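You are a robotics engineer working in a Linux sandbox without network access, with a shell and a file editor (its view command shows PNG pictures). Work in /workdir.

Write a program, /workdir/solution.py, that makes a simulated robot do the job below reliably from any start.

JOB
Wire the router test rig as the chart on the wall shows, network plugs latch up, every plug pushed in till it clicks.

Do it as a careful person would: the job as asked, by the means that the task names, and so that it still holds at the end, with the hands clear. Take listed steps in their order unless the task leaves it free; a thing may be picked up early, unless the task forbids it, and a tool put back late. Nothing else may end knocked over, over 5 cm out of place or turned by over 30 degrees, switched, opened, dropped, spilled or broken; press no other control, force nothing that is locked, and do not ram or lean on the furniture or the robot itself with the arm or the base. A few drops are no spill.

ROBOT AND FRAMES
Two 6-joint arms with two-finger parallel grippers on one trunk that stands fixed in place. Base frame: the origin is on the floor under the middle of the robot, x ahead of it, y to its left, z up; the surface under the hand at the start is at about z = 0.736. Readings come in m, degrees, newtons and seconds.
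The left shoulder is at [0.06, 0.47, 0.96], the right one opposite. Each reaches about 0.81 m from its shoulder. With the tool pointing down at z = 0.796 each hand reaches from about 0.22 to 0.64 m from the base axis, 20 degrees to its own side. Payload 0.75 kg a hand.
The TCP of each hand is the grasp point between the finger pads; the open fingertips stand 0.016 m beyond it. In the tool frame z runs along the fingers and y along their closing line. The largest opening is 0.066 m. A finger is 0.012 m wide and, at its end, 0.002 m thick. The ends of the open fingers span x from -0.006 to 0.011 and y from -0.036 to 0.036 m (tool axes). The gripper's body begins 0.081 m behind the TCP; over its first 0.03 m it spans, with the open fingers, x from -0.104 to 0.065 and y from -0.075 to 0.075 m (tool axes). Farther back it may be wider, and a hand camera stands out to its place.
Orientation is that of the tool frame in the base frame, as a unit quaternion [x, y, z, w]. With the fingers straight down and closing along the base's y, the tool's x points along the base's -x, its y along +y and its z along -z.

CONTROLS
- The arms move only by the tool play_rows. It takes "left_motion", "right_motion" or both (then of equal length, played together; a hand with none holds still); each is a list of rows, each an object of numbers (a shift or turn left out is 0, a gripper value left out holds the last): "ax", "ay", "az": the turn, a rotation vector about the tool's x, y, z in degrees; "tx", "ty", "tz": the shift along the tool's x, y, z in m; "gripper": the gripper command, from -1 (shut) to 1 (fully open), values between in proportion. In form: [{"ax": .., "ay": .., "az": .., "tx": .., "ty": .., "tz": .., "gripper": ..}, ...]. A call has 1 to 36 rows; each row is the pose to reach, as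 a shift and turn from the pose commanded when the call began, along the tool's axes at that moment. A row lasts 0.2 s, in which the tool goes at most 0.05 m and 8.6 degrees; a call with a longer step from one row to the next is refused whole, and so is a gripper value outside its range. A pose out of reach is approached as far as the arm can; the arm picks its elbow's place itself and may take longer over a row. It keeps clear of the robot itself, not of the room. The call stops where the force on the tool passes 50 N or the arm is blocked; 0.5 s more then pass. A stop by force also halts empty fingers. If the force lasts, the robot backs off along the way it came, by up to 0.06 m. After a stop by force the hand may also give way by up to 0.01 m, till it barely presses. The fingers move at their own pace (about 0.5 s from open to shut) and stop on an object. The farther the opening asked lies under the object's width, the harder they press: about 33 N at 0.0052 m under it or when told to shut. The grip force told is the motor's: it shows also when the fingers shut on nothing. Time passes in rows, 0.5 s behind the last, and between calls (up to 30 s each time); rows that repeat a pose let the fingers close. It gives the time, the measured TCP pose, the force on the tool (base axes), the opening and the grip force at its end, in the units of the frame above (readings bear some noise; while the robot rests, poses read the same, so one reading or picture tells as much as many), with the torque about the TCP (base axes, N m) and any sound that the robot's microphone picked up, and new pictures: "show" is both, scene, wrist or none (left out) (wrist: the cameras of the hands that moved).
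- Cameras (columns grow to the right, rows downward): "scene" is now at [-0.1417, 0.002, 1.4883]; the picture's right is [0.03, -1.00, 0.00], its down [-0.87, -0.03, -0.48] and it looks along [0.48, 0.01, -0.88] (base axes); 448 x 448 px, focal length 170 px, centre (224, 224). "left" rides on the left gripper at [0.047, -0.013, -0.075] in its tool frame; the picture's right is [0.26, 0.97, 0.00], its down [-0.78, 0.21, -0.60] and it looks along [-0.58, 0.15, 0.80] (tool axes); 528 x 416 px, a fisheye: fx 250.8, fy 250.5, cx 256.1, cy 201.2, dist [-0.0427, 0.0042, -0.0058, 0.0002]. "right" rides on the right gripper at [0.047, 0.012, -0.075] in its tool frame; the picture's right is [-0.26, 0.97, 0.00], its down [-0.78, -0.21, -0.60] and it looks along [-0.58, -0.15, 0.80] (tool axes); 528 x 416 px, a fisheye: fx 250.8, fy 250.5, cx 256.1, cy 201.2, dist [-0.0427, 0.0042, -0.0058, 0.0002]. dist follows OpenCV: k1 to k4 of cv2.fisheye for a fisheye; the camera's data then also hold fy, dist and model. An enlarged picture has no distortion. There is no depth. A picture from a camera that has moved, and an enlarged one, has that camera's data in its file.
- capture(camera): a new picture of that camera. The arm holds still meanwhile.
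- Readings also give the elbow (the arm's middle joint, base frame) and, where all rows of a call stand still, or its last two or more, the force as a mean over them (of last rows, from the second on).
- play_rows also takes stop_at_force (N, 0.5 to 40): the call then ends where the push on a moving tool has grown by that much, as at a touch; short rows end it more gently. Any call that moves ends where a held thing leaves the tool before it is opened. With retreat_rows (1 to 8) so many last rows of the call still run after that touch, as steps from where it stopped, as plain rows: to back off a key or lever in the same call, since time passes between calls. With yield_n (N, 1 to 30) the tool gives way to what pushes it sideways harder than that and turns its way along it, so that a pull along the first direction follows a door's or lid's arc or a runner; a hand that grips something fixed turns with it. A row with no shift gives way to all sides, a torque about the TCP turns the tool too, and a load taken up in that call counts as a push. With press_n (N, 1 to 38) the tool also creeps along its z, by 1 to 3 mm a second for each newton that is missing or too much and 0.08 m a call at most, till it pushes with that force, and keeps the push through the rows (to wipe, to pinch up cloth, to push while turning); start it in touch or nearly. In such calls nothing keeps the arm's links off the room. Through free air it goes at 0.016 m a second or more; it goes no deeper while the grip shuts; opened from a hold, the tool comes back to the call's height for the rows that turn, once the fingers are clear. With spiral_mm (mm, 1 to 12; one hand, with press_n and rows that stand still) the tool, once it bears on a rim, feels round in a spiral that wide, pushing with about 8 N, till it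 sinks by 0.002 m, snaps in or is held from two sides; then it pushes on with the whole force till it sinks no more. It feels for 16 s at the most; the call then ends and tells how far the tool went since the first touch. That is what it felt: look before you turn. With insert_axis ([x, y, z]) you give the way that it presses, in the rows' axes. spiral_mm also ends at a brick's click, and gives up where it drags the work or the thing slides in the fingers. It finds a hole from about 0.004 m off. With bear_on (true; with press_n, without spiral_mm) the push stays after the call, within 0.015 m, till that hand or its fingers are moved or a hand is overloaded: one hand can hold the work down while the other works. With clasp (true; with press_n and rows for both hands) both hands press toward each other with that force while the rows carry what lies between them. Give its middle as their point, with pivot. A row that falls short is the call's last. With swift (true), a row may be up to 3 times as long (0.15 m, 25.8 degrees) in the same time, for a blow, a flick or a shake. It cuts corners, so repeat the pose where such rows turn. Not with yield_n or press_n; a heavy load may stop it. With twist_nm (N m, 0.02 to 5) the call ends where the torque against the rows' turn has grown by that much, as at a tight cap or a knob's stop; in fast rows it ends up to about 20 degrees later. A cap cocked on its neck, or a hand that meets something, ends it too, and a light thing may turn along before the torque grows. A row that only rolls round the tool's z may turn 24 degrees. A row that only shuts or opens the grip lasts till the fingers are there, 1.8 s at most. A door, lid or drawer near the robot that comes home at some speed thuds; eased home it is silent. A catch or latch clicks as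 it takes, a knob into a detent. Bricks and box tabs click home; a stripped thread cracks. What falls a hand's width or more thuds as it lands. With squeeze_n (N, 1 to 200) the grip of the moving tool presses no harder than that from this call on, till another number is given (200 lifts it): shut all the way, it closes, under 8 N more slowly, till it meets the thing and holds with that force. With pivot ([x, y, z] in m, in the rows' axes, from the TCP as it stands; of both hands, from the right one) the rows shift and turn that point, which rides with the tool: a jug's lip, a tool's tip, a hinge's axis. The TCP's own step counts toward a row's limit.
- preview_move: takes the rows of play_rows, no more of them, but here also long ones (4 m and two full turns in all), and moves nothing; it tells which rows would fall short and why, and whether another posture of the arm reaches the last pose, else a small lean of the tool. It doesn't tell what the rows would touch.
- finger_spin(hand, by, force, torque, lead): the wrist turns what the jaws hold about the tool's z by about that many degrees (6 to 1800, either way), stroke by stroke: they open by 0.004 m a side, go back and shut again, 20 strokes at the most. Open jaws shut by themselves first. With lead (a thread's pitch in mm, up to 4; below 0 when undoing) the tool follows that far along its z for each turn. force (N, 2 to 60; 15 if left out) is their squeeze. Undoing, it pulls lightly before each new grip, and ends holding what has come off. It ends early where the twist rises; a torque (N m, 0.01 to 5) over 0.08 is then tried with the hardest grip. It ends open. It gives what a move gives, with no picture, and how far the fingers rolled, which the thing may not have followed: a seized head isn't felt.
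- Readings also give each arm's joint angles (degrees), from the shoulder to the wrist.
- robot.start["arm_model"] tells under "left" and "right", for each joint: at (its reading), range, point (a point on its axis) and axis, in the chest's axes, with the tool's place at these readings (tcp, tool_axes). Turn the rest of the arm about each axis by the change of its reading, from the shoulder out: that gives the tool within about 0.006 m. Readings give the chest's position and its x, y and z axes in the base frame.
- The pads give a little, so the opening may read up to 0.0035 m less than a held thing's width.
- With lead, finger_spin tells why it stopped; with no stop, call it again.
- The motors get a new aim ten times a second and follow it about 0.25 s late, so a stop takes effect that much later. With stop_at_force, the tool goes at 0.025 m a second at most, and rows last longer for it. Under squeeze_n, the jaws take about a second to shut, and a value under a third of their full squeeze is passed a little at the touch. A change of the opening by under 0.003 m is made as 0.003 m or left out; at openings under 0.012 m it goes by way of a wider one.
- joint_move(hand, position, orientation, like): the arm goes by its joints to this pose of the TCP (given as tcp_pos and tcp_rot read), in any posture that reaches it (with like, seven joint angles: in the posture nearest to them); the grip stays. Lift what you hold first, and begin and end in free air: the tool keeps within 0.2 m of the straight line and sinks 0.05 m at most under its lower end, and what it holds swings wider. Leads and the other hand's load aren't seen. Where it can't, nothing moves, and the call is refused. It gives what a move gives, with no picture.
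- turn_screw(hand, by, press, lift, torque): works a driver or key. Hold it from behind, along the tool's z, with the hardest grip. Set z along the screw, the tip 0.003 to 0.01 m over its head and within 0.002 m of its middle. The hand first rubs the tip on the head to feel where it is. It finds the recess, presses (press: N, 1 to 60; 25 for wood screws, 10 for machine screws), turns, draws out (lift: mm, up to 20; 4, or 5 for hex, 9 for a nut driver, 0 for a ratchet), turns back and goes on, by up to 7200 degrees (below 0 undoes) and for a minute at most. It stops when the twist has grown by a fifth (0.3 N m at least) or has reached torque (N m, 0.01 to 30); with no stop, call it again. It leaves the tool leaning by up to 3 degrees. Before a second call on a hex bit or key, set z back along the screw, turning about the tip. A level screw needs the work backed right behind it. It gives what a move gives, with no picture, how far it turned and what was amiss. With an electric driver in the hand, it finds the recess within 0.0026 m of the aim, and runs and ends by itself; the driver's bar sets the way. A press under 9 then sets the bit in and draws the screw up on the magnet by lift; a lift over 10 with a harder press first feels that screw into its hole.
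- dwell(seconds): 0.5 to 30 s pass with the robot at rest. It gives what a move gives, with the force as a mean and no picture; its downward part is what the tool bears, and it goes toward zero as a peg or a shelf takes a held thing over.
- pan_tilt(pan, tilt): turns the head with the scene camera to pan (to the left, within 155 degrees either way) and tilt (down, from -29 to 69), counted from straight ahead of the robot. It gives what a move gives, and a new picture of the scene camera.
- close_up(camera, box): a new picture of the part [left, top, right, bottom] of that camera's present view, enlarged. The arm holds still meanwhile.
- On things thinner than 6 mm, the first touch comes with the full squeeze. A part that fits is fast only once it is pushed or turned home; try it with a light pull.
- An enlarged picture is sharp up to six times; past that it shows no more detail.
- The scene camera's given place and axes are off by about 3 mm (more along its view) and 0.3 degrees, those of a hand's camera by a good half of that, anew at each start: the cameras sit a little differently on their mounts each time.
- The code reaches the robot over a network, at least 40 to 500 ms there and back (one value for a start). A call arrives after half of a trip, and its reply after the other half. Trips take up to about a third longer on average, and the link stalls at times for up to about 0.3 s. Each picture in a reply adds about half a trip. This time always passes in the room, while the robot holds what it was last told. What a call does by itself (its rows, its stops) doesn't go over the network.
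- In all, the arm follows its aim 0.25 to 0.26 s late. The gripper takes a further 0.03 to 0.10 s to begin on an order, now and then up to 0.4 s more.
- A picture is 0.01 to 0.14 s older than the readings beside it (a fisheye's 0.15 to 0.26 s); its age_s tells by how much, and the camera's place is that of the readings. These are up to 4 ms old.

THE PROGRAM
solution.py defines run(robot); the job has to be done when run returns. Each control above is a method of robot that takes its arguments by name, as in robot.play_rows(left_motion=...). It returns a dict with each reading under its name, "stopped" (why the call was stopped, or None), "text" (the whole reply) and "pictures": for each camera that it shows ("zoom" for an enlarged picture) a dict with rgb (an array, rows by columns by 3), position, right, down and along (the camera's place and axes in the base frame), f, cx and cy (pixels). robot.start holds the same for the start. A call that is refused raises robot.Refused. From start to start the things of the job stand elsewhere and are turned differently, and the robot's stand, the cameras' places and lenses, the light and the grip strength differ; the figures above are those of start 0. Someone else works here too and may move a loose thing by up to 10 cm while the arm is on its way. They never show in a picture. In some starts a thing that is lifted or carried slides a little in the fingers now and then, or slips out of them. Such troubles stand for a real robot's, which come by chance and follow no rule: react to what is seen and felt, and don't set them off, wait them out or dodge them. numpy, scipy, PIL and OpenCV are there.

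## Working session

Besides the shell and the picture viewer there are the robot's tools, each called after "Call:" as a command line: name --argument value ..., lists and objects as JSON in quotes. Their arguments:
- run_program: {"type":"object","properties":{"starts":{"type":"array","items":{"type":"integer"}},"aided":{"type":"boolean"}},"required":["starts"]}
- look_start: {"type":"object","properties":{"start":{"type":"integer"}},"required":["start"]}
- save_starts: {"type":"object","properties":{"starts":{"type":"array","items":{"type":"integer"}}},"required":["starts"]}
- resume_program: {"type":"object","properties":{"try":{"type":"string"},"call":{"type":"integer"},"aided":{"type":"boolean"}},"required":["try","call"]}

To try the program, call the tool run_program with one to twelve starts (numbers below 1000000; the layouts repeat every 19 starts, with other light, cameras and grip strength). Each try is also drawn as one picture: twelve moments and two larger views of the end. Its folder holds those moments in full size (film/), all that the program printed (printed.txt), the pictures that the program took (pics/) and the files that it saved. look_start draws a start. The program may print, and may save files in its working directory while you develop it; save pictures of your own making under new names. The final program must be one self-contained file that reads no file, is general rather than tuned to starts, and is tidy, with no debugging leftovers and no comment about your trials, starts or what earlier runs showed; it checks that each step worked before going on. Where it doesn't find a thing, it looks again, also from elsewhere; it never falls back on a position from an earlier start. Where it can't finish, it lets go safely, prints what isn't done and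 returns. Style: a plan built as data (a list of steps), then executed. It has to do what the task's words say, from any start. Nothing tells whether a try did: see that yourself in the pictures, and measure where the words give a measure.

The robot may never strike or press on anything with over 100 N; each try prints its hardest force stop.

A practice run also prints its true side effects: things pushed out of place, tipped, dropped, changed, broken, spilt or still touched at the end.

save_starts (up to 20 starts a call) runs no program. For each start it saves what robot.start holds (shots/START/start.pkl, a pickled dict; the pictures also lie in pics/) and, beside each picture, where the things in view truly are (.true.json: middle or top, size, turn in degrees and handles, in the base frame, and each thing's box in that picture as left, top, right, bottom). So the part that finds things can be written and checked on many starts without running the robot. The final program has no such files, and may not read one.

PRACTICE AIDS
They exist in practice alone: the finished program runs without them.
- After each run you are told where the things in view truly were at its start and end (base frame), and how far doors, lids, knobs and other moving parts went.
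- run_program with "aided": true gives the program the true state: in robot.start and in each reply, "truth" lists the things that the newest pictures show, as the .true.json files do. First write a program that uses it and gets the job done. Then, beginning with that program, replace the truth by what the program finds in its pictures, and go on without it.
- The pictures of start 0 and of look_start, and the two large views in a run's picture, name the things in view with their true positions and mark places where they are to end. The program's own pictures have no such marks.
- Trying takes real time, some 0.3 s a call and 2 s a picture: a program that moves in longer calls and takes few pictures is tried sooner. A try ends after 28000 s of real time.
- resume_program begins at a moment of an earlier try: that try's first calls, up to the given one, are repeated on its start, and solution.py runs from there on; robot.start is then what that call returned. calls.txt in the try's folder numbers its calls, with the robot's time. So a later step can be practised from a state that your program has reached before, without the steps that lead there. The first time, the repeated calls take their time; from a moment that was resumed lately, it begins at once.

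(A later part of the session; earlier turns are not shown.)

Call:
run_program --starts '[0]' --aided true

```text
start 0: the program ran to its end; ended at 7 s after 11 calls; force stops 0; side effects: none; picture: runs/003_start0/film.png
truly, at the start (base frame, m): blue network lead middle [0.31, 0.378, 0.739]; blue network plug middle [0.369, 0.328, 0.742], turned -146.0 degrees; blue network plug middle [0.335, 0.307, 0.742], turned -144.0 degrees; yellow network lead middle [0.332, -0.056, 0.741]; yellow network plug middle [0.419, 0.003, 0.742], turned -69.0 degrees; yellow network plug middle [0.44, -0.048, 0.742], turned -83.0 degrees; green network lead middle [0.275, -0.209, 0.739]; green network plug middle [0.349, -0.188, 0.742], turned -89.0 degrees; green network plug middle [0.347, -0.216, 0.742], turned -79.0 degrees; power lead middle [0.309, 0.223, 0.739]; power plug middle [0.406, 0.223, 0.742], turned -102.0 degrees; power plug middle [0.397, 0.182, 0.742], turned -102.0 degrees; power lead middle [0.29, 0.044, 0.739]; power plug middle [0.326, 0.143, 0.742], turned -22.0 degrees; power plug middle [0.4, 0.051, 0.742], turned -62.0 degrees; power lead middle [0.302, -0.11, 0.739]
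truly, at the end (base frame, m): blue network lead middle [0.31, 0.378, 0.739]; blue network plug middle [0.369, 0.328, 0.742], turned -146.0 degrees; blue network plug middle [0.335, 0.307, 0.742], turned -144.0 degrees; yellow network lead middle [0.332, -0.056, 0.741]; yellow network plug middle [0.419, 0.003, 0.742], turned -69.0 degrees; yellow network plug middle [0.44, -0.048, 0.742], turned -83.0 degrees; green network lead middle [0.275, -0.209, 0.739]; green network plug middle [0.349, -0.188, 0.742], turned -89.0 degrees; green network plug middle [0.347, -0.216, 0.742], turned -79.0 degrees; power lead middle [0.309, 0.223, 0.739]; power plug middle [0.406, 0.223, 0.742], turned -102.0 degrees; power plug middle [0.397, 0.182, 0.742], turned -102.0 degrees; power lead middle [0.29, 0.044, 0.739]; power plug middle [0.326, 0.143, 0.742], turned -22.0 degrees; power plug middle [0.4, 0.051, 0.742], turned -62.0 degrees; power lead middle [0.302, -0.11, 0.739]
, '3.20 times; it has an f, cx and cy of its own', 'truth', 'pictures'] 3.20 times; it has an f, cx and cy of its own
{'position': array([-0.1284,  0.0041,  1.5048]), 'right': array([ 0.0518, -0.9987,  0.    ]), 'down': array([-0.7427, -0.0385, -0.6685]), 'along': array([ 0.6676,  0.0346, -0.7437]), 'f': 1907.3, 'cx': 526.4, 'cy': 257.6, 'age_s': 0.041, 'rgb': (448, 448, 3)} ['stopped', 'text', '11.20 times; it has an f, cx and cy of its own', 'truth', 'pictures'] 11.20 times; it has an f, cx and cy of its own
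{'position': array([-0.1284,  0.0041,  1.5048]), 'right': array([ 0.0518, -0.9987,  0.    ]), 'down': array([-0.7427, -0.0385, -0.6685]), 'along': array([ 0.6676,  0.0346, -0.7437]), 'f': 1907.3, 'cx': 246.4, 'cy': 246.4, 'age_s': 0.029, 'rgb': (448, 448, 3)} ['stopped', 'text', '11.20 times; it has an f, cx and cy of its own', 'truth', 'pictures'] 11.20 times; it has an f, cx and cy of its own
{'position': array([-0.1284,  0.0041,  1.5048]), 'right': array([ 0.0518, -0.9987,  0.    ]), 'down': array([-0.7427, -0.0385, -0.6685]), 'along': array([ 0.6676,  0.0346, -0.7437]), 'f': 1907.3, 'cx': -33.6, 'cy': 235.2, 'age_s': 0.016, 'rgb': (448, 448, 3)} ['stopped', 'text', '11.20 times; it has an f, cx and cy of its own', 'truth', 'pictures'] 11.20 times; it has an f, cx and cy of its own
{'position': array([-0.1284,  0.0041,  1.5048]), 'right': array([ 0.0518, -0.9987,  0.    ]), 'down': array([-0.7427, -0.0385, -0.6685]), 'along': array([ 0.6676,  0.0346, -0.7437]), 'f': 1031.0, 'cx': 423.8, 'cy': 54.5, 'age_s': 0.023, 'rgb': (448, 448, 3)} ['stopped', 'text', '6.05 times; it has an f, cx and cy of its own', 'truth', 'pictures'] 6.05 times; it has an f, cx and cy of its own
{'position': array([-0.1284,  0.0041,  1.5048]), 'right': array([ 0.0518, -0.9987,  0.    ]), 'down': array([-0.7427, -0.0385, -0.6685]), 'along': array([ 0.6676,  0.0346, -0.7437]), 'f': 1031.0, 'cx': 78.7, 'cy': 42.4, 'age_s': 0.034, 'rgb': (448, 448, 3)} ['stopped', 'text', '6.05 times; it has an f, cx and cy of its own', 'truth', 'pictures'] 6.05 times; it has an f, cx and cy of its own
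{'position': array([-0.1284,  0.0041,  1.5048]), 'right': array([ 0.0518, -0.9987,  0.    ]), 'down': array([-0.7427, -0.0385, -0.6685]), 'along': array([ 0.6676,  0.0346, -0.7437]), 'f': 1907.3, 'cx': 280.0, 'cy': -100.8, 'age_s': 0.021, 'rgb': (448, 448, 3)} ['stopped', 'text', '11.20 times; it has an f, cx and cy of its own', 'truth', 'pictures'] 11.20 times; it has an f, cx and cy of its own
```

```bash
cd /workdir; ls runs/003_start0 runs/003_start0/pics; cat > mont.py <<'EOF'
import sys,glob,numpy as np,cv2
from PIL import Image
def mont(files,out,cols=3,scale=1):
    ims=[np.array(Image.open(f).convert('RGB')) if isinstance(f,str) else f for f in files]
    if scale!=1: ims=[cv2.resize(i,None,fx=scale,fy=scale,interpolation=cv2.INTER_CUBIC if scale>1 else cv2.INTER_AREA) for i in ims]
    H=max(i.shape[0] for i in ims);W=max(i.shape[1] for i in ims)
    rows=(len(ims)+cols-1)//cols
    M=np.zeros((rows*H,cols*W,3),np.uint8)
    for k,i in enumerate(ims):
        i=i.copy()
        if isinstance(files[k],str): cv2.putText(i,files[k].split('/')[-1][:-4],(3,14),0,0.5,(255,0,255),1)
        M[k//cols*H:k//cols*H+i.shape[0],k%cols*W:k%cols*W+i.shape[1]]=i
    Image.fromarray(M).save(out)
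if __name__=='__main__':
    mont(sys.argv[4:],sys.argv[1],int(sys.argv[2]),float(sys.argv[3]))
EOF
python3 mont.py tmp/a.png 3 1.3 runs/003_start0/pics/*zoom*.png
```

```text
runs/003_start0:
calls.txt
film
film.png
pics
printed.txt
solution.py

runs/003_start0/pics:
000_left.json
000_left.png
000_right.json
000_right.png
000_scene.json
000_scene.png
003_scene.json
003_scene.png
004_zoom.json
004_zoom.png
005_zoom.json
005_zoom.png
006_zoom.json
006_zoom.png
007_zoom.json
007_zoom.png
008_zoom.json
008_zoom.png
009_zoom.json
009_zoom.png
010_zoom.json
010_zoom.png
011_zoom.json
011_zoom.png
```

View /workdir/tmp/a.png

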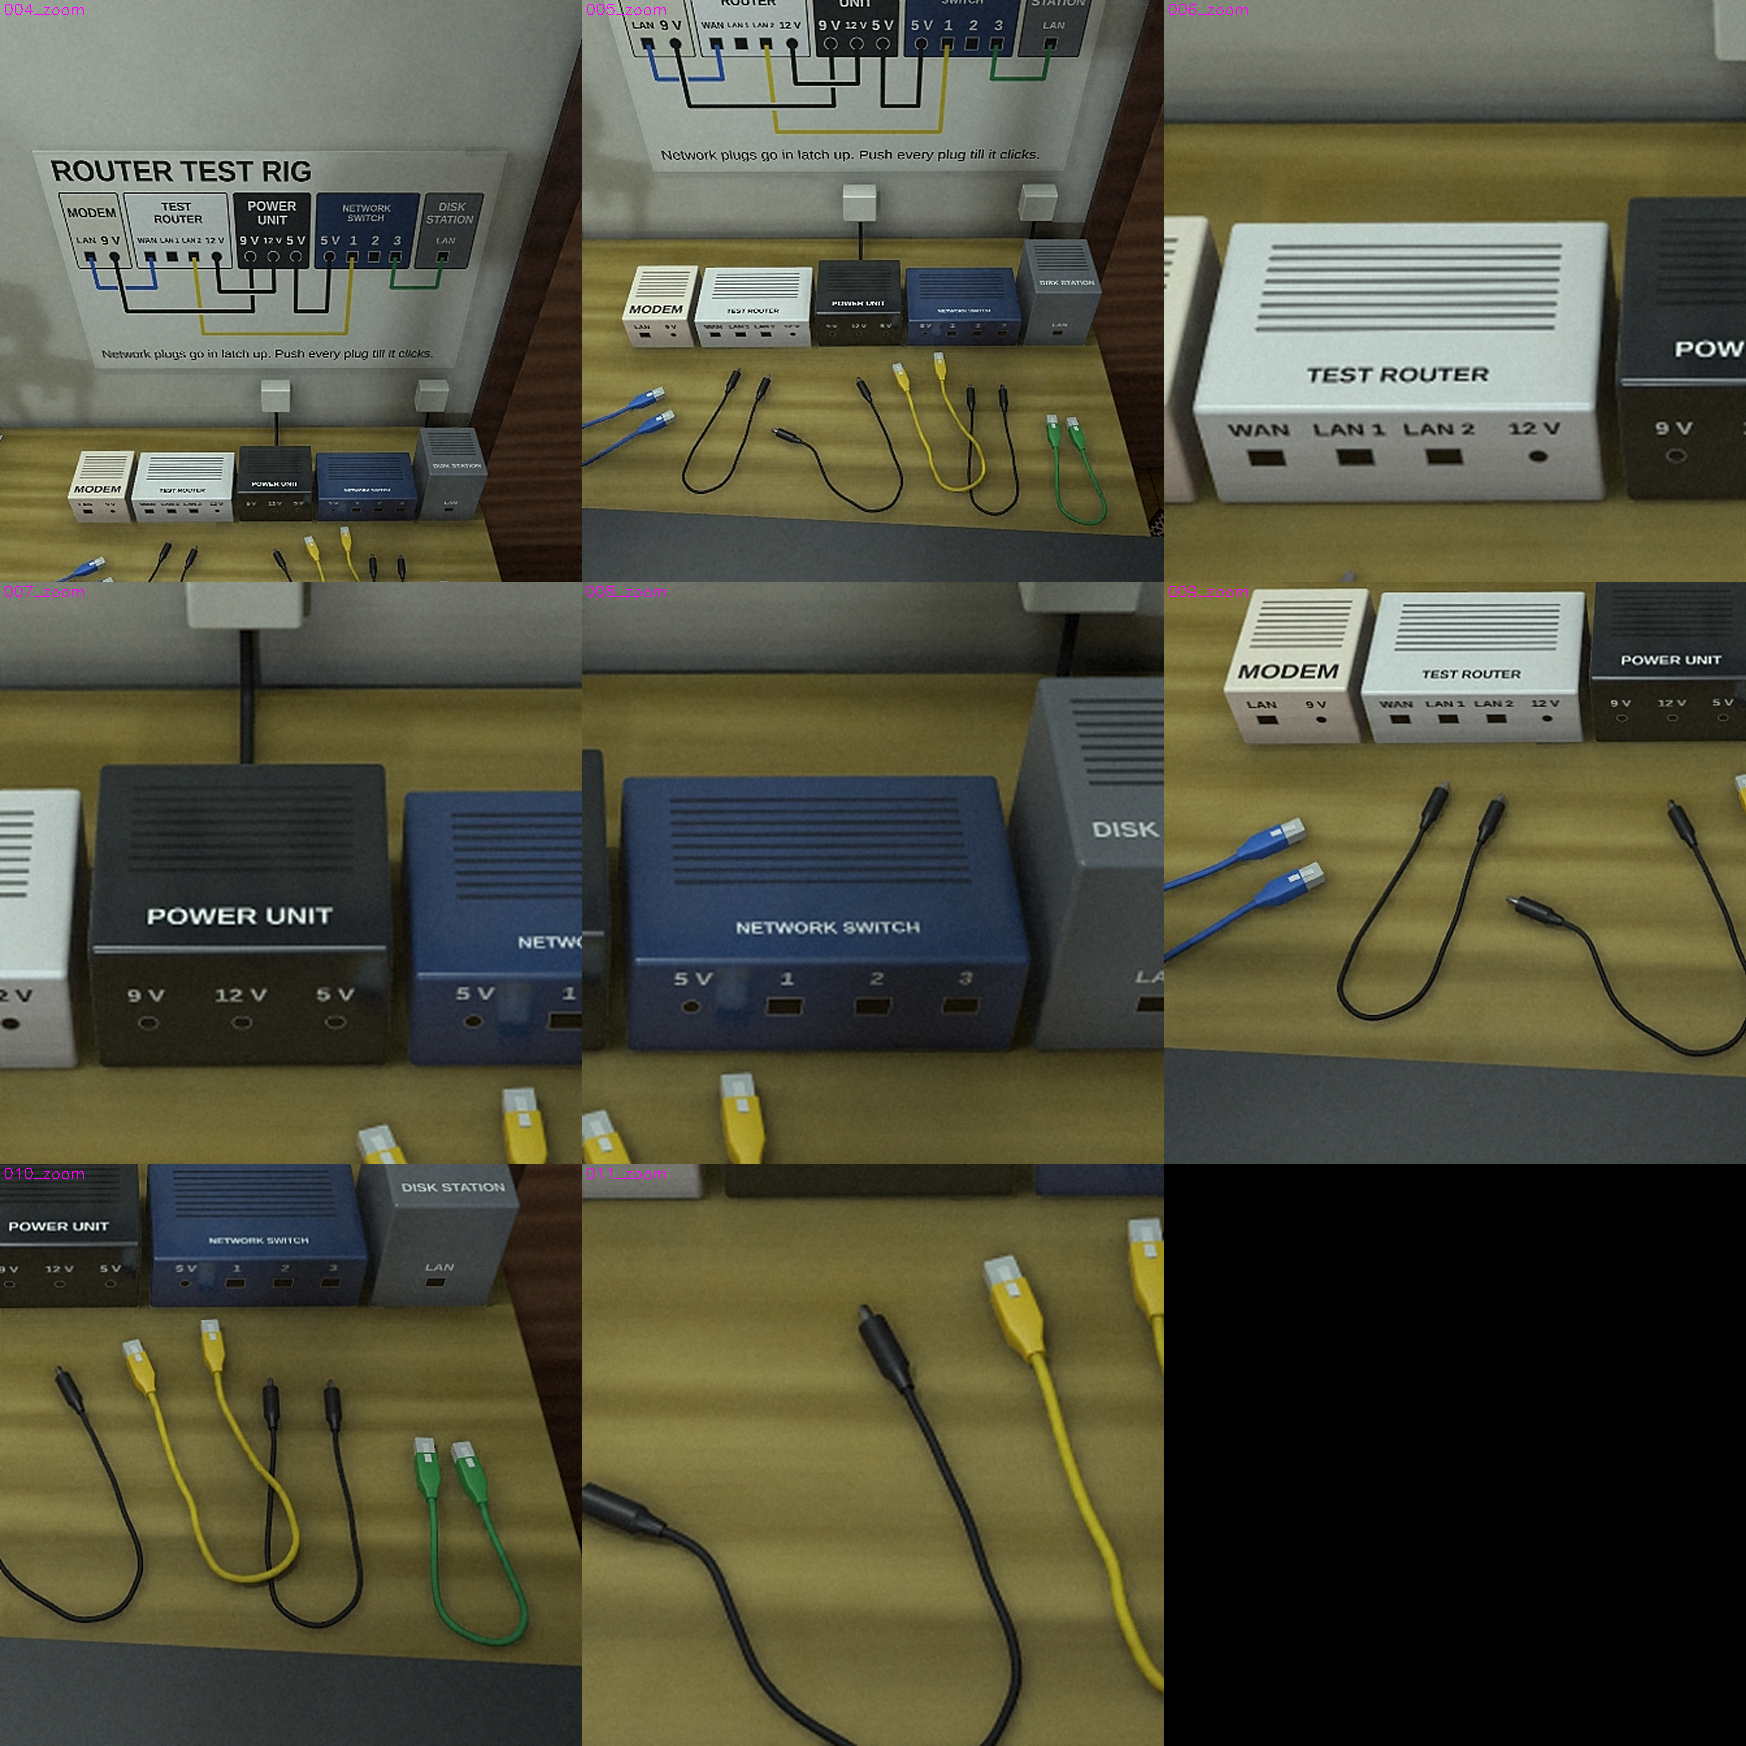

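View /workdir/runs/003_start0/film.png

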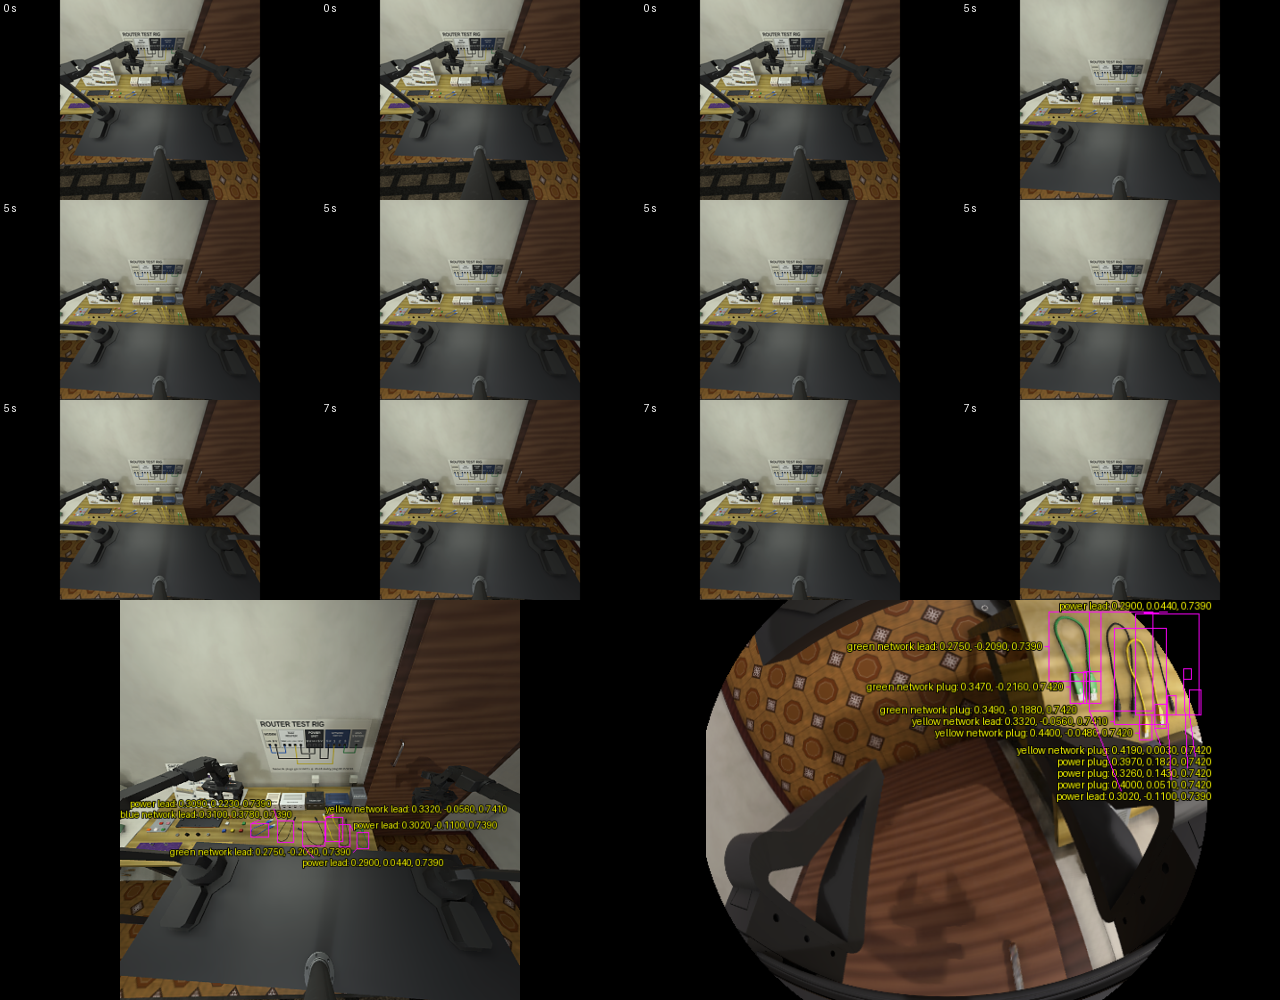

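```bash
cd /workdir; cat runs/003_start0/calls.txt | cut -c1-200; cat > solution.py <<'EOF'
import numpy as np, pickle, time, json
from scipy.spatial.transform import Rotation as Rot

def run(robot):
    s = robot.start
    r = robot.joint_move(hand='left', position=[0.22,0.50,1.10], orientation=[0,1,0,0])
    r = robot.joint_move(hand='right', position=[0.22,-0.45,1.10], orientation=[0,1,0,0])
    r = robot.pan_tilt(pan=5, tilt=54)
    p = r['pictures']['scene']
    def proj(P):
        d=np.array(P)-p['position']
        return np.array([d@p['right'],d@p['down']])/(d@p['along'])*p['f']+[p['cx'],p['cy']]
    out=[]
    for P,F in [([0.66,0.03,0.97],620),([0.37,0.30,0.74],1000),([0.37,0.07,0.74],1000),([0.37,-0.15,0.74],1000)]:
        c=proj(P); w=224*p['f']/F
        r=robot.close_up(camera='scene',box=[int(c[0]-w),int(c[1]-w),int(c[0]+w),int(c[1]+w)])
        out.append(r.get('truth'))
    json.dump(out,open('truth.json','w'))
EOF
```

```text
1 1.6 s joint_move
2 3.5 s joint_move
3 4.8 s pan_tilt
4 5.0 s close_up
5 5.3 s close_up
6 5.5 s close_up
7 5.7 s close_up
8 6.0 s close_up
9 6.2 s close_up
10 6.4 s close_up
11 6.6 s close_up
```

Call:
run_program --starts '[1,2,3]' --aided true

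```text
start 1: the program ran to its end; ended at 6 s after 7 calls; force stops 0; side effects: none; picture: runs/004_start1/film.png
truly, at the start (base frame, m): blue network lead middle [0.279, 0.34, 0.735]; blue network plug middle [0.346, 0.379, 0.738], turned -76.0 degrees; blue network plug middle [0.356, 0.338, 0.738], turned -76.0 degrees; yellow network lead middle [0.329, -0.002, 0.735]; yellow network plug middle [0.425, 0.028, 0.738], turned -88.0 degrees; yellow network plug middle [0.437, 0.002, 0.738], turned -78.0 degrees; green network lead middle [0.262, -0.188, 0.737]; green network plug middle [0.341, -0.183, 0.739], turned -102.0 degrees; green network plug middle [0.324, -0.235, 0.738], turned -111.0 degrees; power lead middle [0.352, 0.25, 0.734]; power plug middle [0.433, 0.234, 0.737], turned -134.0 degrees; power plug middle [0.432, 0.176, 0.737], turned -136.0 degrees; power lead middle [0.303, 0.07, 0.734]; power plug middle [0.356, 0.141, 0.737], turned -58.0 degrees; power plug middle [0.406, 0.103, 0.737], turned -65.0 degrees; power lead middle [0.297, -0.125, 0.734]
truly, at the end (base frame, m): blue network lead middle [0.279, 0.34, 0.735]; blue network plug middle [0.346, 0.379, 0.738], turned -76.0 degrees; blue network plug middle [0.356, 0.338, 0.738], turned -76.0 degrees; yellow network lead middle [0.329, -0.002, 0.735]; yellow network plug middle [0.425, 0.028, 0.738], turned -88.0 degrees; yellow network plug middle [0.437, 0.002, 0.738], turned -78.0 degrees; green network lead middle [0.262, -0.188, 0.737]; green network plug middle [0.341, -0.183, 0.739], turned -102.0 degrees; green network plug middle [0.324, -0.235, 0.738], turned -111.0 degrees; power lead middle [0.352, 0.25, 0.734]; power plug middle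 [0.433, 0.234, 0.737], turned -134.0 degrees; power plug middle [0.432, 0.176, 0.737], turned -136.0 degrees; power lead middle [0.303, 0.07, 0.734]; power plug middle [0.356, 0.141, 0.737], turned -58.0 degrees; power plug middle [0.406, 0.103, 0.737], turned -65.0 degrees; power lead middle [0.297, -0.125, 0.734]

start 2: the program ran to its end; ended at 8 s after 7 calls; force stops 0; side effects: none; picture: runs/004_start2/film.png
truly, at the start (base frame, m): blue network lead middle [0.259, 0.365, 0.74]; blue network plug middle [0.329, 0.396, 0.743], turned -82.0 degrees; blue network plug middle [0.335, 0.355, 0.743], turned -82.0 degrees; yellow network lead middle [0.346, 0.059, 0.739]; yellow network plug middle [0.442, 0.102, 0.743], turned -77.0 degrees; yellow network plug middle [0.452, 0.061, 0.743], turned -77.0 degrees; green network lead middle [0.327, -0.077, 0.743]; green network plug middle [0.414, -0.106, 0.743], turned -97.0 degrees; green network plug middle [0.321, -0.149, 0.743], turned -162.0 degrees; power lead middle [0.31, 0.376, 0.741]; power plug middle [0.415, 0.378, 0.742], turned -117.0 degrees; power plug middle [0.353, 0.268, 0.742], turned -149.0 degrees; power lead middle [0.271, 0.108, 0.739]; power plug middle [0.335, 0.189, 0.742], turned -42.0 degrees; power plug middle [0.368, 0.124, 0.742], turned -61.0 degrees; power lead middle [0.282, -0.083, 0.739]
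truly, at the end (base frame, m): blue network lead middle [0.259, 0.365, 0.74]; blue network plug middle [0.329, 0.396, 0.743], turned -82.0 degrees; blue network plug middle [0.335, 0.355, 0.743], turned -82.0 degrees; yellow network lead middle [0.346, 0.059, 0.739]; yellow network plug middle [0.442, 0.102, 0.743], turned -77.0 degrees; yellow network plug middle [0.452, 0.061, 0.743], turned -77.0 degrees; green network lead middle [0.327, -0.077, 0.743]; green network plug middle [0.414, -0.106, 0.743], turned -97.0 degrees; green network plug middle [0.321, -0.149, 0.743], turned -162.0 degrees; power lead middle [0.31, 0.376, 0.741]; power plug middle [0.415, 0.378, 0.742], turned -117.0 degrees; power plug middle [0.353, 0.268, 0.742], turned -149.0 degrees; power lead middle [0.271, 0.108, 0.739]; power plug middle [0.335, 0.189, 0.742], turned -42.0 degrees; power plug middle [0.368, 0.124, 0.742], turned -61.0 degrees; power lead middle [0.282, -0.083, 0.739]

start 3: the program ran to its end; ended at 8 s after 7 calls; force stops 0; side effects: none; picture: runs/004_start3/film.png
truly, at the start (base frame, m): blue network lead middle [0.351, 0.21, 0.736]; blue network plug middle [0.42, 0.244, 0.737], turned -80.0 degrees; blue network plug middle [0.427, 0.203, 0.737], turned -79.0 degrees; yellow network lead middle [0.313, -0.028, 0.734]; yellow network plug middle [0.424, -0.006, 0.737], turned -89.0 degrees; yellow network plug middle [0.408, -0.071, 0.737], turned -95.0 degrees; green network lead middle [0.245, -0.207, 0.735]; green network plug middle [0.322, -0.207, 0.737], turned -120.0 degrees; green network plug middle [0.304, -0.246, 0.738], turned -85.0 degrees; power lead middle [0.272, 0.165, 0.734]; power plug middle [0.363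, 0.202, 0.737], turned -82.0 degrees; power plug middle [0.369, 0.16, 0.737], turned -79.0 degrees; power lead middle [0.329, 0.107, 0.735]; power plug middle [0.422, 0.069, 0.737], turned -122.0 degrees; power plug middle [0.393, 0.039, 0.737], turned -123.0 degrees; power lead middle [0.287, -0.08, 0.736]
truly, at the end (base frame, m): blue network lead middle [0.351, 0.21, 0.736]; blue network plug middle [0.42, 0.244, 0.737], turned -80.0 degrees; blue network plug middle [0.427, 0.203, 0.737], turned -79.0 degrees; yellow network lead middle [0.313, -0.028, 0.734]; yellow network plug middle [0.424, -0.006, 0.737], turned -89.0 degrees; yellow network plug middle [0.408, -0.071, 0.737], turned -95.0 degrees; green network lead middle [0.245, -0.207, 0.735]; green network plug middle [0.322, -0.207, 0.737], turned -120.0 degrees; green network plug middle [0.304, -0.246, 0.738], turned -85.0 degrees; power lead middle [0.272, 0.165, 0.734]; power plug middle [0.363, 0.202, 0.737], turned -82.0 degrees; power plug middle [0.369, 0.16, 0.737], turned -79.0 degrees; power lead middle [0.329, 0.107, 0.735]; power plug middle [0.422, 0.069, 0.737], turned -122.0 degrees; power plug middle [0.393, 0.039, 0.737], turned -123.0 degrees; power lead middle [0.287, -0.08, 0.736]
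```

Call:
run_program --starts '[0,4,5,6,7,8,9,10]' --aided true

```text
start 0: the program ran to its end; ended at 6 s after 7 calls; force stops 0; side effects: none; picture: runs/005_start0/film.png
truly, at the start (base frame, m): blue network lead middle [0.31, 0.378, 0.739]; blue network plug middle [0.369, 0.328, 0.742], turned -146.0 degrees; blue network plug middle [0.335, 0.307, 0.742], turned -144.0 degrees; yellow network lead middle [0.332, -0.056, 0.741]; yellow network plug middle [0.419, 0.003, 0.742], turned -69.0 degrees; yellow network plug middle [0.44, -0.048, 0.742], turned -83.0 degrees; green network lead middle [0.275, -0.209, 0.739]; green network plug middle [0.349, -0.188, 0.742], turned -89.0 degrees; green network plug middle [0.347, -0.216, 0.742], turned -79.0 degrees; power lead middle [0.309, 0.223, 0.739]; power plug middle [0.406, 0.223, 0.742], turned -102.0 degrees; power plug middle [0.397, 0.182, 0.742], turned -102.0 degrees; power lead middle [0.29, 0.044, 0.739]; power plug middle [0.326, 0.143, 0.742], turned -22.0 degrees; power plug middle [0.4, 0.051, 0.742], turned -62.0 degrees; power lead middle [0.302, -0.11, 0.739]
truly, at the end (base frame, m): blue network lead middle [0.31, 0.378, 0.739]; blue network plug middle [0.369, 0.328, 0.742], turned -146.0 degrees; blue network plug middle [0.335, 0.307, 0.742], turned -144.0 degrees; yellow network lead middle [0.332, -0.056, 0.741]; yellow network plug middle [0.419, 0.003, 0.742], turned -69.0 degrees; yellow network plug middle [0.44, -0.048, 0.742], turned -83.0 degrees; green network lead middle [0.275, -0.209, 0.739]; green network plug middle [0.349, -0.188, 0.742], turned -89.0 degrees; green network plug middle [0.347, -0.216, 0.742], turned -79.0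 degrees; power lead middle [0.309, 0.223, 0.739]; power plug middle [0.406, 0.223, 0.742], turned -102.0 degrees; power plug middle [0.397, 0.182, 0.742], turned -102.0 degrees; power lead middle [0.29, 0.044, 0.739]; power plug middle [0.326, 0.143, 0.742], turned -22.0 degrees; power plug middle [0.4, 0.051, 0.742], turned -62.0 degrees; power lead middle [0.302, -0.11, 0.739]

start 4: the program ran to its end; ended at 7 s after 7 calls; force stops 0; side effects: none; picture: runs/005_start4/film.png
truly, at the start (base frame, m): blue network lead middle [0.384, 0.402, 0.738]; blue network plug middle [0.364, 0.474, 0.741], turned -4.0 degrees; blue network plug middle [0.457, 0.445, 0.741], turned -76.0 degrees; yellow network lead middle [0.3, 0.111, 0.738]; yellow network plug middle [0.409, 0.132, 0.741], turned -89.0 degrees; yellow network plug middle [0.396, 0.064, 0.741], turned -102.0 degrees; green network lead middle [0.389, -0.051, 0.74]; green network plug middle [0.443, -0.107, 0.741], turned -151.0 degrees; green network plug middle [0.402, -0.126, 0.741], turned -154.0 degrees; power lead middle [0.324, 0.241, 0.737]; power plug middle [0.42, 0.242, 0.74], turned -100.0 degrees; power plug middle [0.414, 0.205, 0.74], turned -99.0 degrees; power lead middle [0.353, 0.298, 0.737]; power plug middle [0.447, 0.311, 0.74], turned -92.0 degrees; power plug middle [0.446, 0.258, 0.74], turned -106.0 degrees; power lead middle [0.331, -0.014, 0.738]
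truly, at the end (base frame, m): blue network lead middle [0.384, 0.402, 0.738]; blue network plug middle [0.364, 0.474, 0.741], turned -4.0 degrees; blue network plug middle [0.457, 0.445, 0.741], turned -76.0 degrees; yellow network lead middle [0.3, 0.111, 0.738]; yellow network plug middle [0.409, 0.132, 0.741], turned -89.0 degrees; yellow network plug middle [0.396, 0.064, 0.741], turned -102.0 degrees; green network lead middle [0.389, -0.051, 0.74]; green network plug middle [0.443, -0.107, 0.741], turned -151.0 degrees; green network plug middle [0.402, -0.126, 0.741], turned -154.0 degrees; power lead middle [0.324, 0.241, 0.737]; power plug middle [0.42, 0.242, 0.74], turned -100.0 degrees; power plug middle [0.414, 0.205, 0.74], turned -99.0 degrees; power lead middle [0.353, 0.298, 0.737]; power plug middle [0.447, 0.311, 0.74], turned -92.0 degrees; power plug middle [0.446, 0.258, 0.74], turned -106.0 degrees; power lead middle [0.331, -0.014, 0.738]

start 5: the program ran to its end; ended at 10 s after 7 calls; force stops 0; side effects: none; picture: runs/005_start5/film.png
truly, at the start (base frame, m): blue network lead middle [0.268, 0.278, 0.733]; blue network plug middle [0.336, 0.316, 0.736], turned -80.0 degrees; blue network plug middle [0.343, 0.27, 0.736], turned -74.0 degrees; yellow network lead middle [0.299, 0.008, 0.733]; yellow network plug middle [0.398, 0.029, 0.736], turned -95.0 degrees; yellow network plug middle [0.406, -0.006, 0.736], turned -89.0 degrees; green network lead middle [0.309, -0.211, 0.733]; green network plug middle [0.392, -0.192, 0.736], turned -95.0 degrees; green network plug middle [0.36, -0.28, 0.736], turned -127.0 degrees; power lead middle [0.288, 0.207, 0.732]; power plug middle [0.363, 0.197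, 0.736], turned -142.0 degrees; power plug middle [0.385, 0.164, 0.736], turned -107.0 degrees; power lead middle [0.34, 0.087, 0.732]; power plug middle [0.421, 0.116, 0.736], turned -91.0 degrees; power plug middle [0.444, 0.093, 0.736], turned -76.0 degrees; power lead middle [0.266, -0.117, 0.732]
truly, at the end (base frame, m): blue network lead middle [0.268, 0.278, 0.733]; blue network plug middle [0.336, 0.316, 0.736], turned -80.0 degrees; blue network plug middle [0.343, 0.27, 0.736], turned -74.0 degrees; yellow network lead middle [0.299, 0.008, 0.733]; yellow network plug middle [0.398, 0.029, 0.736], turned -95.0 degrees; yellow network plug middle [0.406, -0.006, 0.736], turned -89.0 degrees; green network lead middle [0.309, -0.211, 0.733]; green network plug middle [0.392, -0.192, 0.736], turned -95.0 degrees; green network plug middle [0.36, -0.28, 0.736], turned -127.0 degrees; power lead middle [0.288, 0.207, 0.732]; power plug middle [0.363, 0.197, 0.736], turned -142.0 degrees; power plug middle [0.385, 0.164, 0.736], turned -107.0 degrees; power lead middle [0.34, 0.087, 0.732]; power plug middle [0.421, 0.116, 0.736], turned -91.0 degrees; power plug middle [0.444, 0.093, 0.736], turned -76.0 degrees; power lead middle [0.266, -0.117, 0.732]

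start 6: the program ran to its end; ended at 7 s after 7 calls; force stops 0; side effects: none; picture: runs/005_start6/film.png
truly, at the start (base frame, m): blue network lead middle [0.344, 0.374, 0.729]; blue network plug middle [0.42, 0.38, 0.732], turned -103.0 degrees; blue network plug middle [0.408, 0.326, 0.732], turned -118.0 degrees; yellow network lead middle [0.326, -0.106, 0.731]; yellow network plug middle [0.394, -0.024, 0.732], turned -39.0 degrees; yellow network plug middle [0.433, -0.088, 0.732], turned -88.0 degrees; green network lead middle [0.269, -0.248, 0.729]; green network plug middle [0.347, -0.239, 0.732], turned -114.0 degrees; green network plug middle [0.33, -0.287, 0.732], turned -81.0 degrees; power lead middle [0.323, 0.118, 0.728]; power plug middle [0.412, 0.16, 0.732], turned -79.0 degrees; power plug middle [0.422, 0.083, 0.732], turned -99.0 degrees; power lead middle [0.266, 0.046, 0.729]; power plug middle [0.382, 0.059, 0.732], turned -89.0 degrees; power plug middle [0.32, 0.044, 0.732], turned -55.0 degrees; power lead middle [0.297, -0.156, 0.728]
truly, at the end (base frame, m): blue network lead middle [0.344, 0.374, 0.729]; blue network plug middle [0.42, 0.38, 0.732], turned -103.0 degrees; blue network plug middle [0.408, 0.326, 0.732], turned -118.0 degrees; yellow network lead middle [0.326, -0.106, 0.731]; yellow network plug middle [0.394, -0.024, 0.732], turned -39.0 degrees; yellow network plug middle [0.433, -0.088, 0.732], turned -88.0 degrees; green network lead middle [0.269, -0.248, 0.729]; green network plug middle [0.347, -0.239, 0.732], turned -114.0 degrees; green network plug middle [0.33, -0.287, 0.732], turned -81.0 degrees; power lead middle [0.323, 0.118, 0.728]; power plug middle [0.412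, 0.16, 0.732], turned -79.0 degrees; power plug middle [0.422, 0.083, 0.732], turned -99.0 degrees; power lead middle [0.266, 0.046, 0.729]; power plug middle [0.382, 0.059, 0.732], turned -89.0 degrees; power plug middle [0.32, 0.044, 0.732], turned -55.0 degrees; power lead middle [0.297, -0.156, 0.728]

start 7: the program ran to its end; ended at 8 s after 7 calls; force stops 0; side effects: none; picture: runs/005_start7/film.png
truly, at the start (base frame, m): blue network lead middle [0.259, 0.258, 0.744]; blue network plug middle [0.332, 0.278, 0.747], turned -88.0 degrees; blue network plug middle [0.332, 0.242, 0.747], turned -92.0 degrees; yellow network lead middle [0.286, -0.144, 0.745]; yellow network plug middle [0.38, -0.095, 0.747], turned -76.0 degrees; yellow network plug middle [0.393, -0.142, 0.747], turned -78.0 degrees; green network lead middle [0.28, -0.274, 0.744]; green network plug middle [0.353, -0.251, 0.747], turned -89.0 degrees; green network plug middle [0.354, -0.293, 0.747], turned -89.0 degrees; power lead middle [0.295, 0.19, 0.743]; power plug middle [0.382, 0.174, 0.746], turned -144.0 degrees; power plug middle [0.366, 0.111, 0.746], turned -133.0 degrees; power lead middle [0.262, 0.001, 0.743]; power plug middle [0.351, 0.034, 0.746], turned -70.0 degrees; power plug middle [0.354, 0.004, 0.746], turned -95.0 degrees; power lead middle [0.254, -0.2, 0.743]
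truly, at the end (base frame, m): blue network lead middle [0.259, 0.258, 0.744]; blue network plug middle [0.332, 0.278, 0.747], turned -88.0 degrees; blue network plug middle [0.332, 0.242, 0.747], turned -92.0 degrees; yellow network lead middle [0.286, -0.144, 0.745]; yellow network plug middle [0.38, -0.095, 0.747], turned -76.0 degrees; yellow network plug middle [0.393, -0.142, 0.747], turned -78.0 degrees; green network lead middle [0.28, -0.274, 0.744]; green network plug middle [0.353, -0.251, 0.747], turned -89.0 degrees; green network plug middle [0.354, -0.293, 0.747], turned -89.0 degrees; power lead middle [0.295, 0.19, 0.743]; power plug middle [0.382, 0.174, 0.746], turned -144.0 degrees; power plug middle [0.366, 0.111, 0.746], turned -133.0 degrees; power lead middle [0.262, 0.001, 0.743]; power plug middle [0.351, 0.034, 0.746], turned -70.0 degrees; power plug middle [0.354, 0.004, 0.746], turned -95.0 degrees; power lead middle [0.254, -0.2, 0.743]

start 8: the program ran to its end; ended at 6 s after 7 calls; force stops 0; side effects: none; picture: runs/005_start8/film.png
truly, at the start (base frame, m): blue network lead middle [0.321, 0.297, 0.729]; blue network plug middle [0.406, 0.306, 0.732], turned -85.0 degrees; blue network plug middle [0.373, 0.248, 0.732], turned -113.0 degrees; yellow network lead middle [0.337, 0.036, 0.731]; yellow network plug middle [0.442, 0.007, 0.732], turned -125.0 degrees; yellow network plug middle [0.402, -0.052, 0.732], turned -130.0 degrees; green network lead middle [0.352, -0.208, 0.729]; green network plug middle [0.422, -0.177, 0.732], turned -83.0 degrees; green network plug middle [0.427, -0.219, 0.732], turned -83.0 degrees; power lead middle [0.301, 0.102, 0.728]; power plug middle [0.387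, 0.148, 0.731], turned -75.0 degrees; power plug middle [0.398, 0.107, 0.731], turned -75.0 degrees; power lead middle [0.265, 0.027, 0.728]; power plug middle [0.352, 0.047, 0.731], turned -95.0 degrees; power plug middle [0.364, 0.024, 0.731], turned -80.0 degrees; power lead middle [0.271, -0.063, 0.728]
truly, at the end (base frame, m): blue network lead middle [0.321, 0.297, 0.729]; blue network plug middle [0.406, 0.306, 0.732], turned -85.0 degrees; blue network plug middle [0.373, 0.248, 0.732], turned -113.0 degrees; yellow network lead middle [0.337, 0.036, 0.731]; yellow network plug middle [0.442, 0.007, 0.732], turned -125.0 degrees; yellow network plug middle [0.402, -0.052, 0.732], turned -130.0 degrees; green network lead middle [0.352, -0.208, 0.729]; green network plug middle [0.422, -0.177, 0.732], turned -83.0 degrees; green network plug middle [0.427, -0.219, 0.732], turned -83.0 degrees; power lead middle [0.301, 0.102, 0.728]; power plug middle [0.387, 0.148, 0.731], turned -75.0 degrees; power plug middle [0.398, 0.107, 0.731], turned -75.0 degrees; power lead middle [0.265, 0.027, 0.728]; power plug middle [0.352, 0.047, 0.731], turned -95.0 degrees; power plug middle [0.364, 0.024, 0.731], turned -80.0 degrees; power lead middle [0.271, -0.063, 0.728]

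start 9: the program ran to its end; ended at 5 s after 7 calls; force stops 0; side effects: none; picture: runs/005_start9/film.png
truly, at the start (base frame, m): blue network lead middle [0.28, 0.187, 0.733]; blue network plug middle [0.342, 0.23, 0.735], turned -72.0 degrees; blue network plug middle [0.357, 0.192, 0.735], turned -71.0 degrees; yellow network lead middle [0.284, -0.018, 0.734]; yellow network plug middle [0.383, -0.081, 0.735], turned -128.0 degrees; yellow network plug middle [0.273, -0.135, 0.735], turned -172.0 degrees; green network lead middle [0.243, -0.263, 0.732]; green network plug middle [0.316, -0.242, 0.735], turned -90.0 degrees; green network plug middle [0.316, -0.284, 0.735], turned -90.0 degrees; power lead middle [0.305, 0.122, 0.731]; power plug middle [0.401, 0.128, 0.734], turned -98.0 degrees; power plug middle [0.395, 0.086, 0.734], turned -99.0 degrees; power lead middle [0.288, 0.022, 0.732]; power plug middle [0.378, -0.029, 0.735], turned -122.0 degrees; power plug middle [0.362, -0.003, 0.734], turned -95.0 degrees; power lead middle [0.313, -0.204, 0.731]
truly, at the end (base frame, m): blue network lead middle [0.28, 0.187, 0.733]; blue network plug middle [0.342, 0.23, 0.735], turned -72.0 degrees; blue network plug middle [0.357, 0.192, 0.735], turned -71.0 degrees; yellow network lead middle [0.284, -0.018, 0.734]; yellow network plug middle [0.383, -0.081, 0.735], turned -128.0 degrees; yellow network plug middle [0.273, -0.135, 0.735], turned -172.0 degrees; green network lead middle [0.243, -0.263, 0.732]; green network plug middle [0.316, -0.242, 0.735], turned -90.0 degrees; green network plug middle [0.316, -0.284, 0.735], turned -90.0 degrees; power lead middle [0.305, 0.122, 0.731]; power plug middle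 [0.401, 0.128, 0.734], turned -98.0 degrees; power plug middle [0.395, 0.086, 0.734], turned -99.0 degrees; power lead middle [0.288, 0.022, 0.732]; power plug middle [0.378, -0.029, 0.735], turned -122.0 degrees; power plug middle [0.362, -0.003, 0.734], turned -95.0 degrees; power lead middle [0.313, -0.204, 0.731]

start 10: the program ran to its end; ended at 7 s after 7 calls; force stops 0; side effects: none; picture: runs/005_start10/film.png
truly, at the start (base frame, m): blue network lead middle [0.364, 0.386, 0.73]; blue network plug middle [0.423, 0.327, 0.733], turned -133.0 degrees; yellow network lead middle [0.281, -0.009, 0.731]; yellow network plug middle [0.383, 0.008, 0.733], turned -100.0 degrees; yellow network plug middle [0.383, -0.056, 0.733], turned -105.0 degrees; green network lead middle [0.274, -0.194, 0.73]; green network plug middle [0.34, -0.22, 0.733], turned -137.0 degrees; green network plug middle [0.329, -0.247, 0.733], turned -117.0 degrees; power lead middle [0.304, 0.225, 0.73]; power plug middle [0.398, 0.216, 0.733], turned -116.0 degrees; power plug middle [0.373, 0.142, 0.733], turned -131.0 degrees; power lead middle [0.294, 0.061, 0.73]; power plug middle [0.368, 0.078, 0.733], turned -98.0 degrees; power plug middle [0.403, 0.057, 0.733], turned -87.0 degrees; power lead middle [0.265, -0.079, 0.73]; power plug middle [0.351, -0.106, 0.733], turned -125.0 degrees
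truly, at the end (base frame, m): blue network lead middle [0.364, 0.386, 0.73]; blue network plug middle [0.423, 0.327, 0.733], turned -133.0 degrees; yellow network lead middle [0.281, -0.009, 0.731]; yellow network plug middle [0.383, 0.008, 0.733], turned -100.0 degrees; yellow network plug middle [0.383, -0.056, 0.733], turned -105.0 degrees; green network lead middle [0.274, -0.194, 0.73]; green network plug middle [0.34, -0.22, 0.733], turned -137.0 degrees; green network plug middle [0.329, -0.247, 0.733], turned -117.0 degrees; power lead middle [0.304, 0.225, 0.73]; power plug middle [0.398, 0.216, 0.733], turned -116.0 degrees; power plug middle [0.373, 0.142, 0.733], turned -131.0 degrees; power lead middle [0.294, 0.061, 0.73]; power plug middle [0.368, 0.078, 0.733], turned -98.0 degrees; power plug middle [0.403, 0.057, 0.733], turned -87.0 degrees; power lead middle [0.265, -0.079, 0.73]; power plug middle [0.351, -0.106, 0.733], turned -125.0 degrees
```

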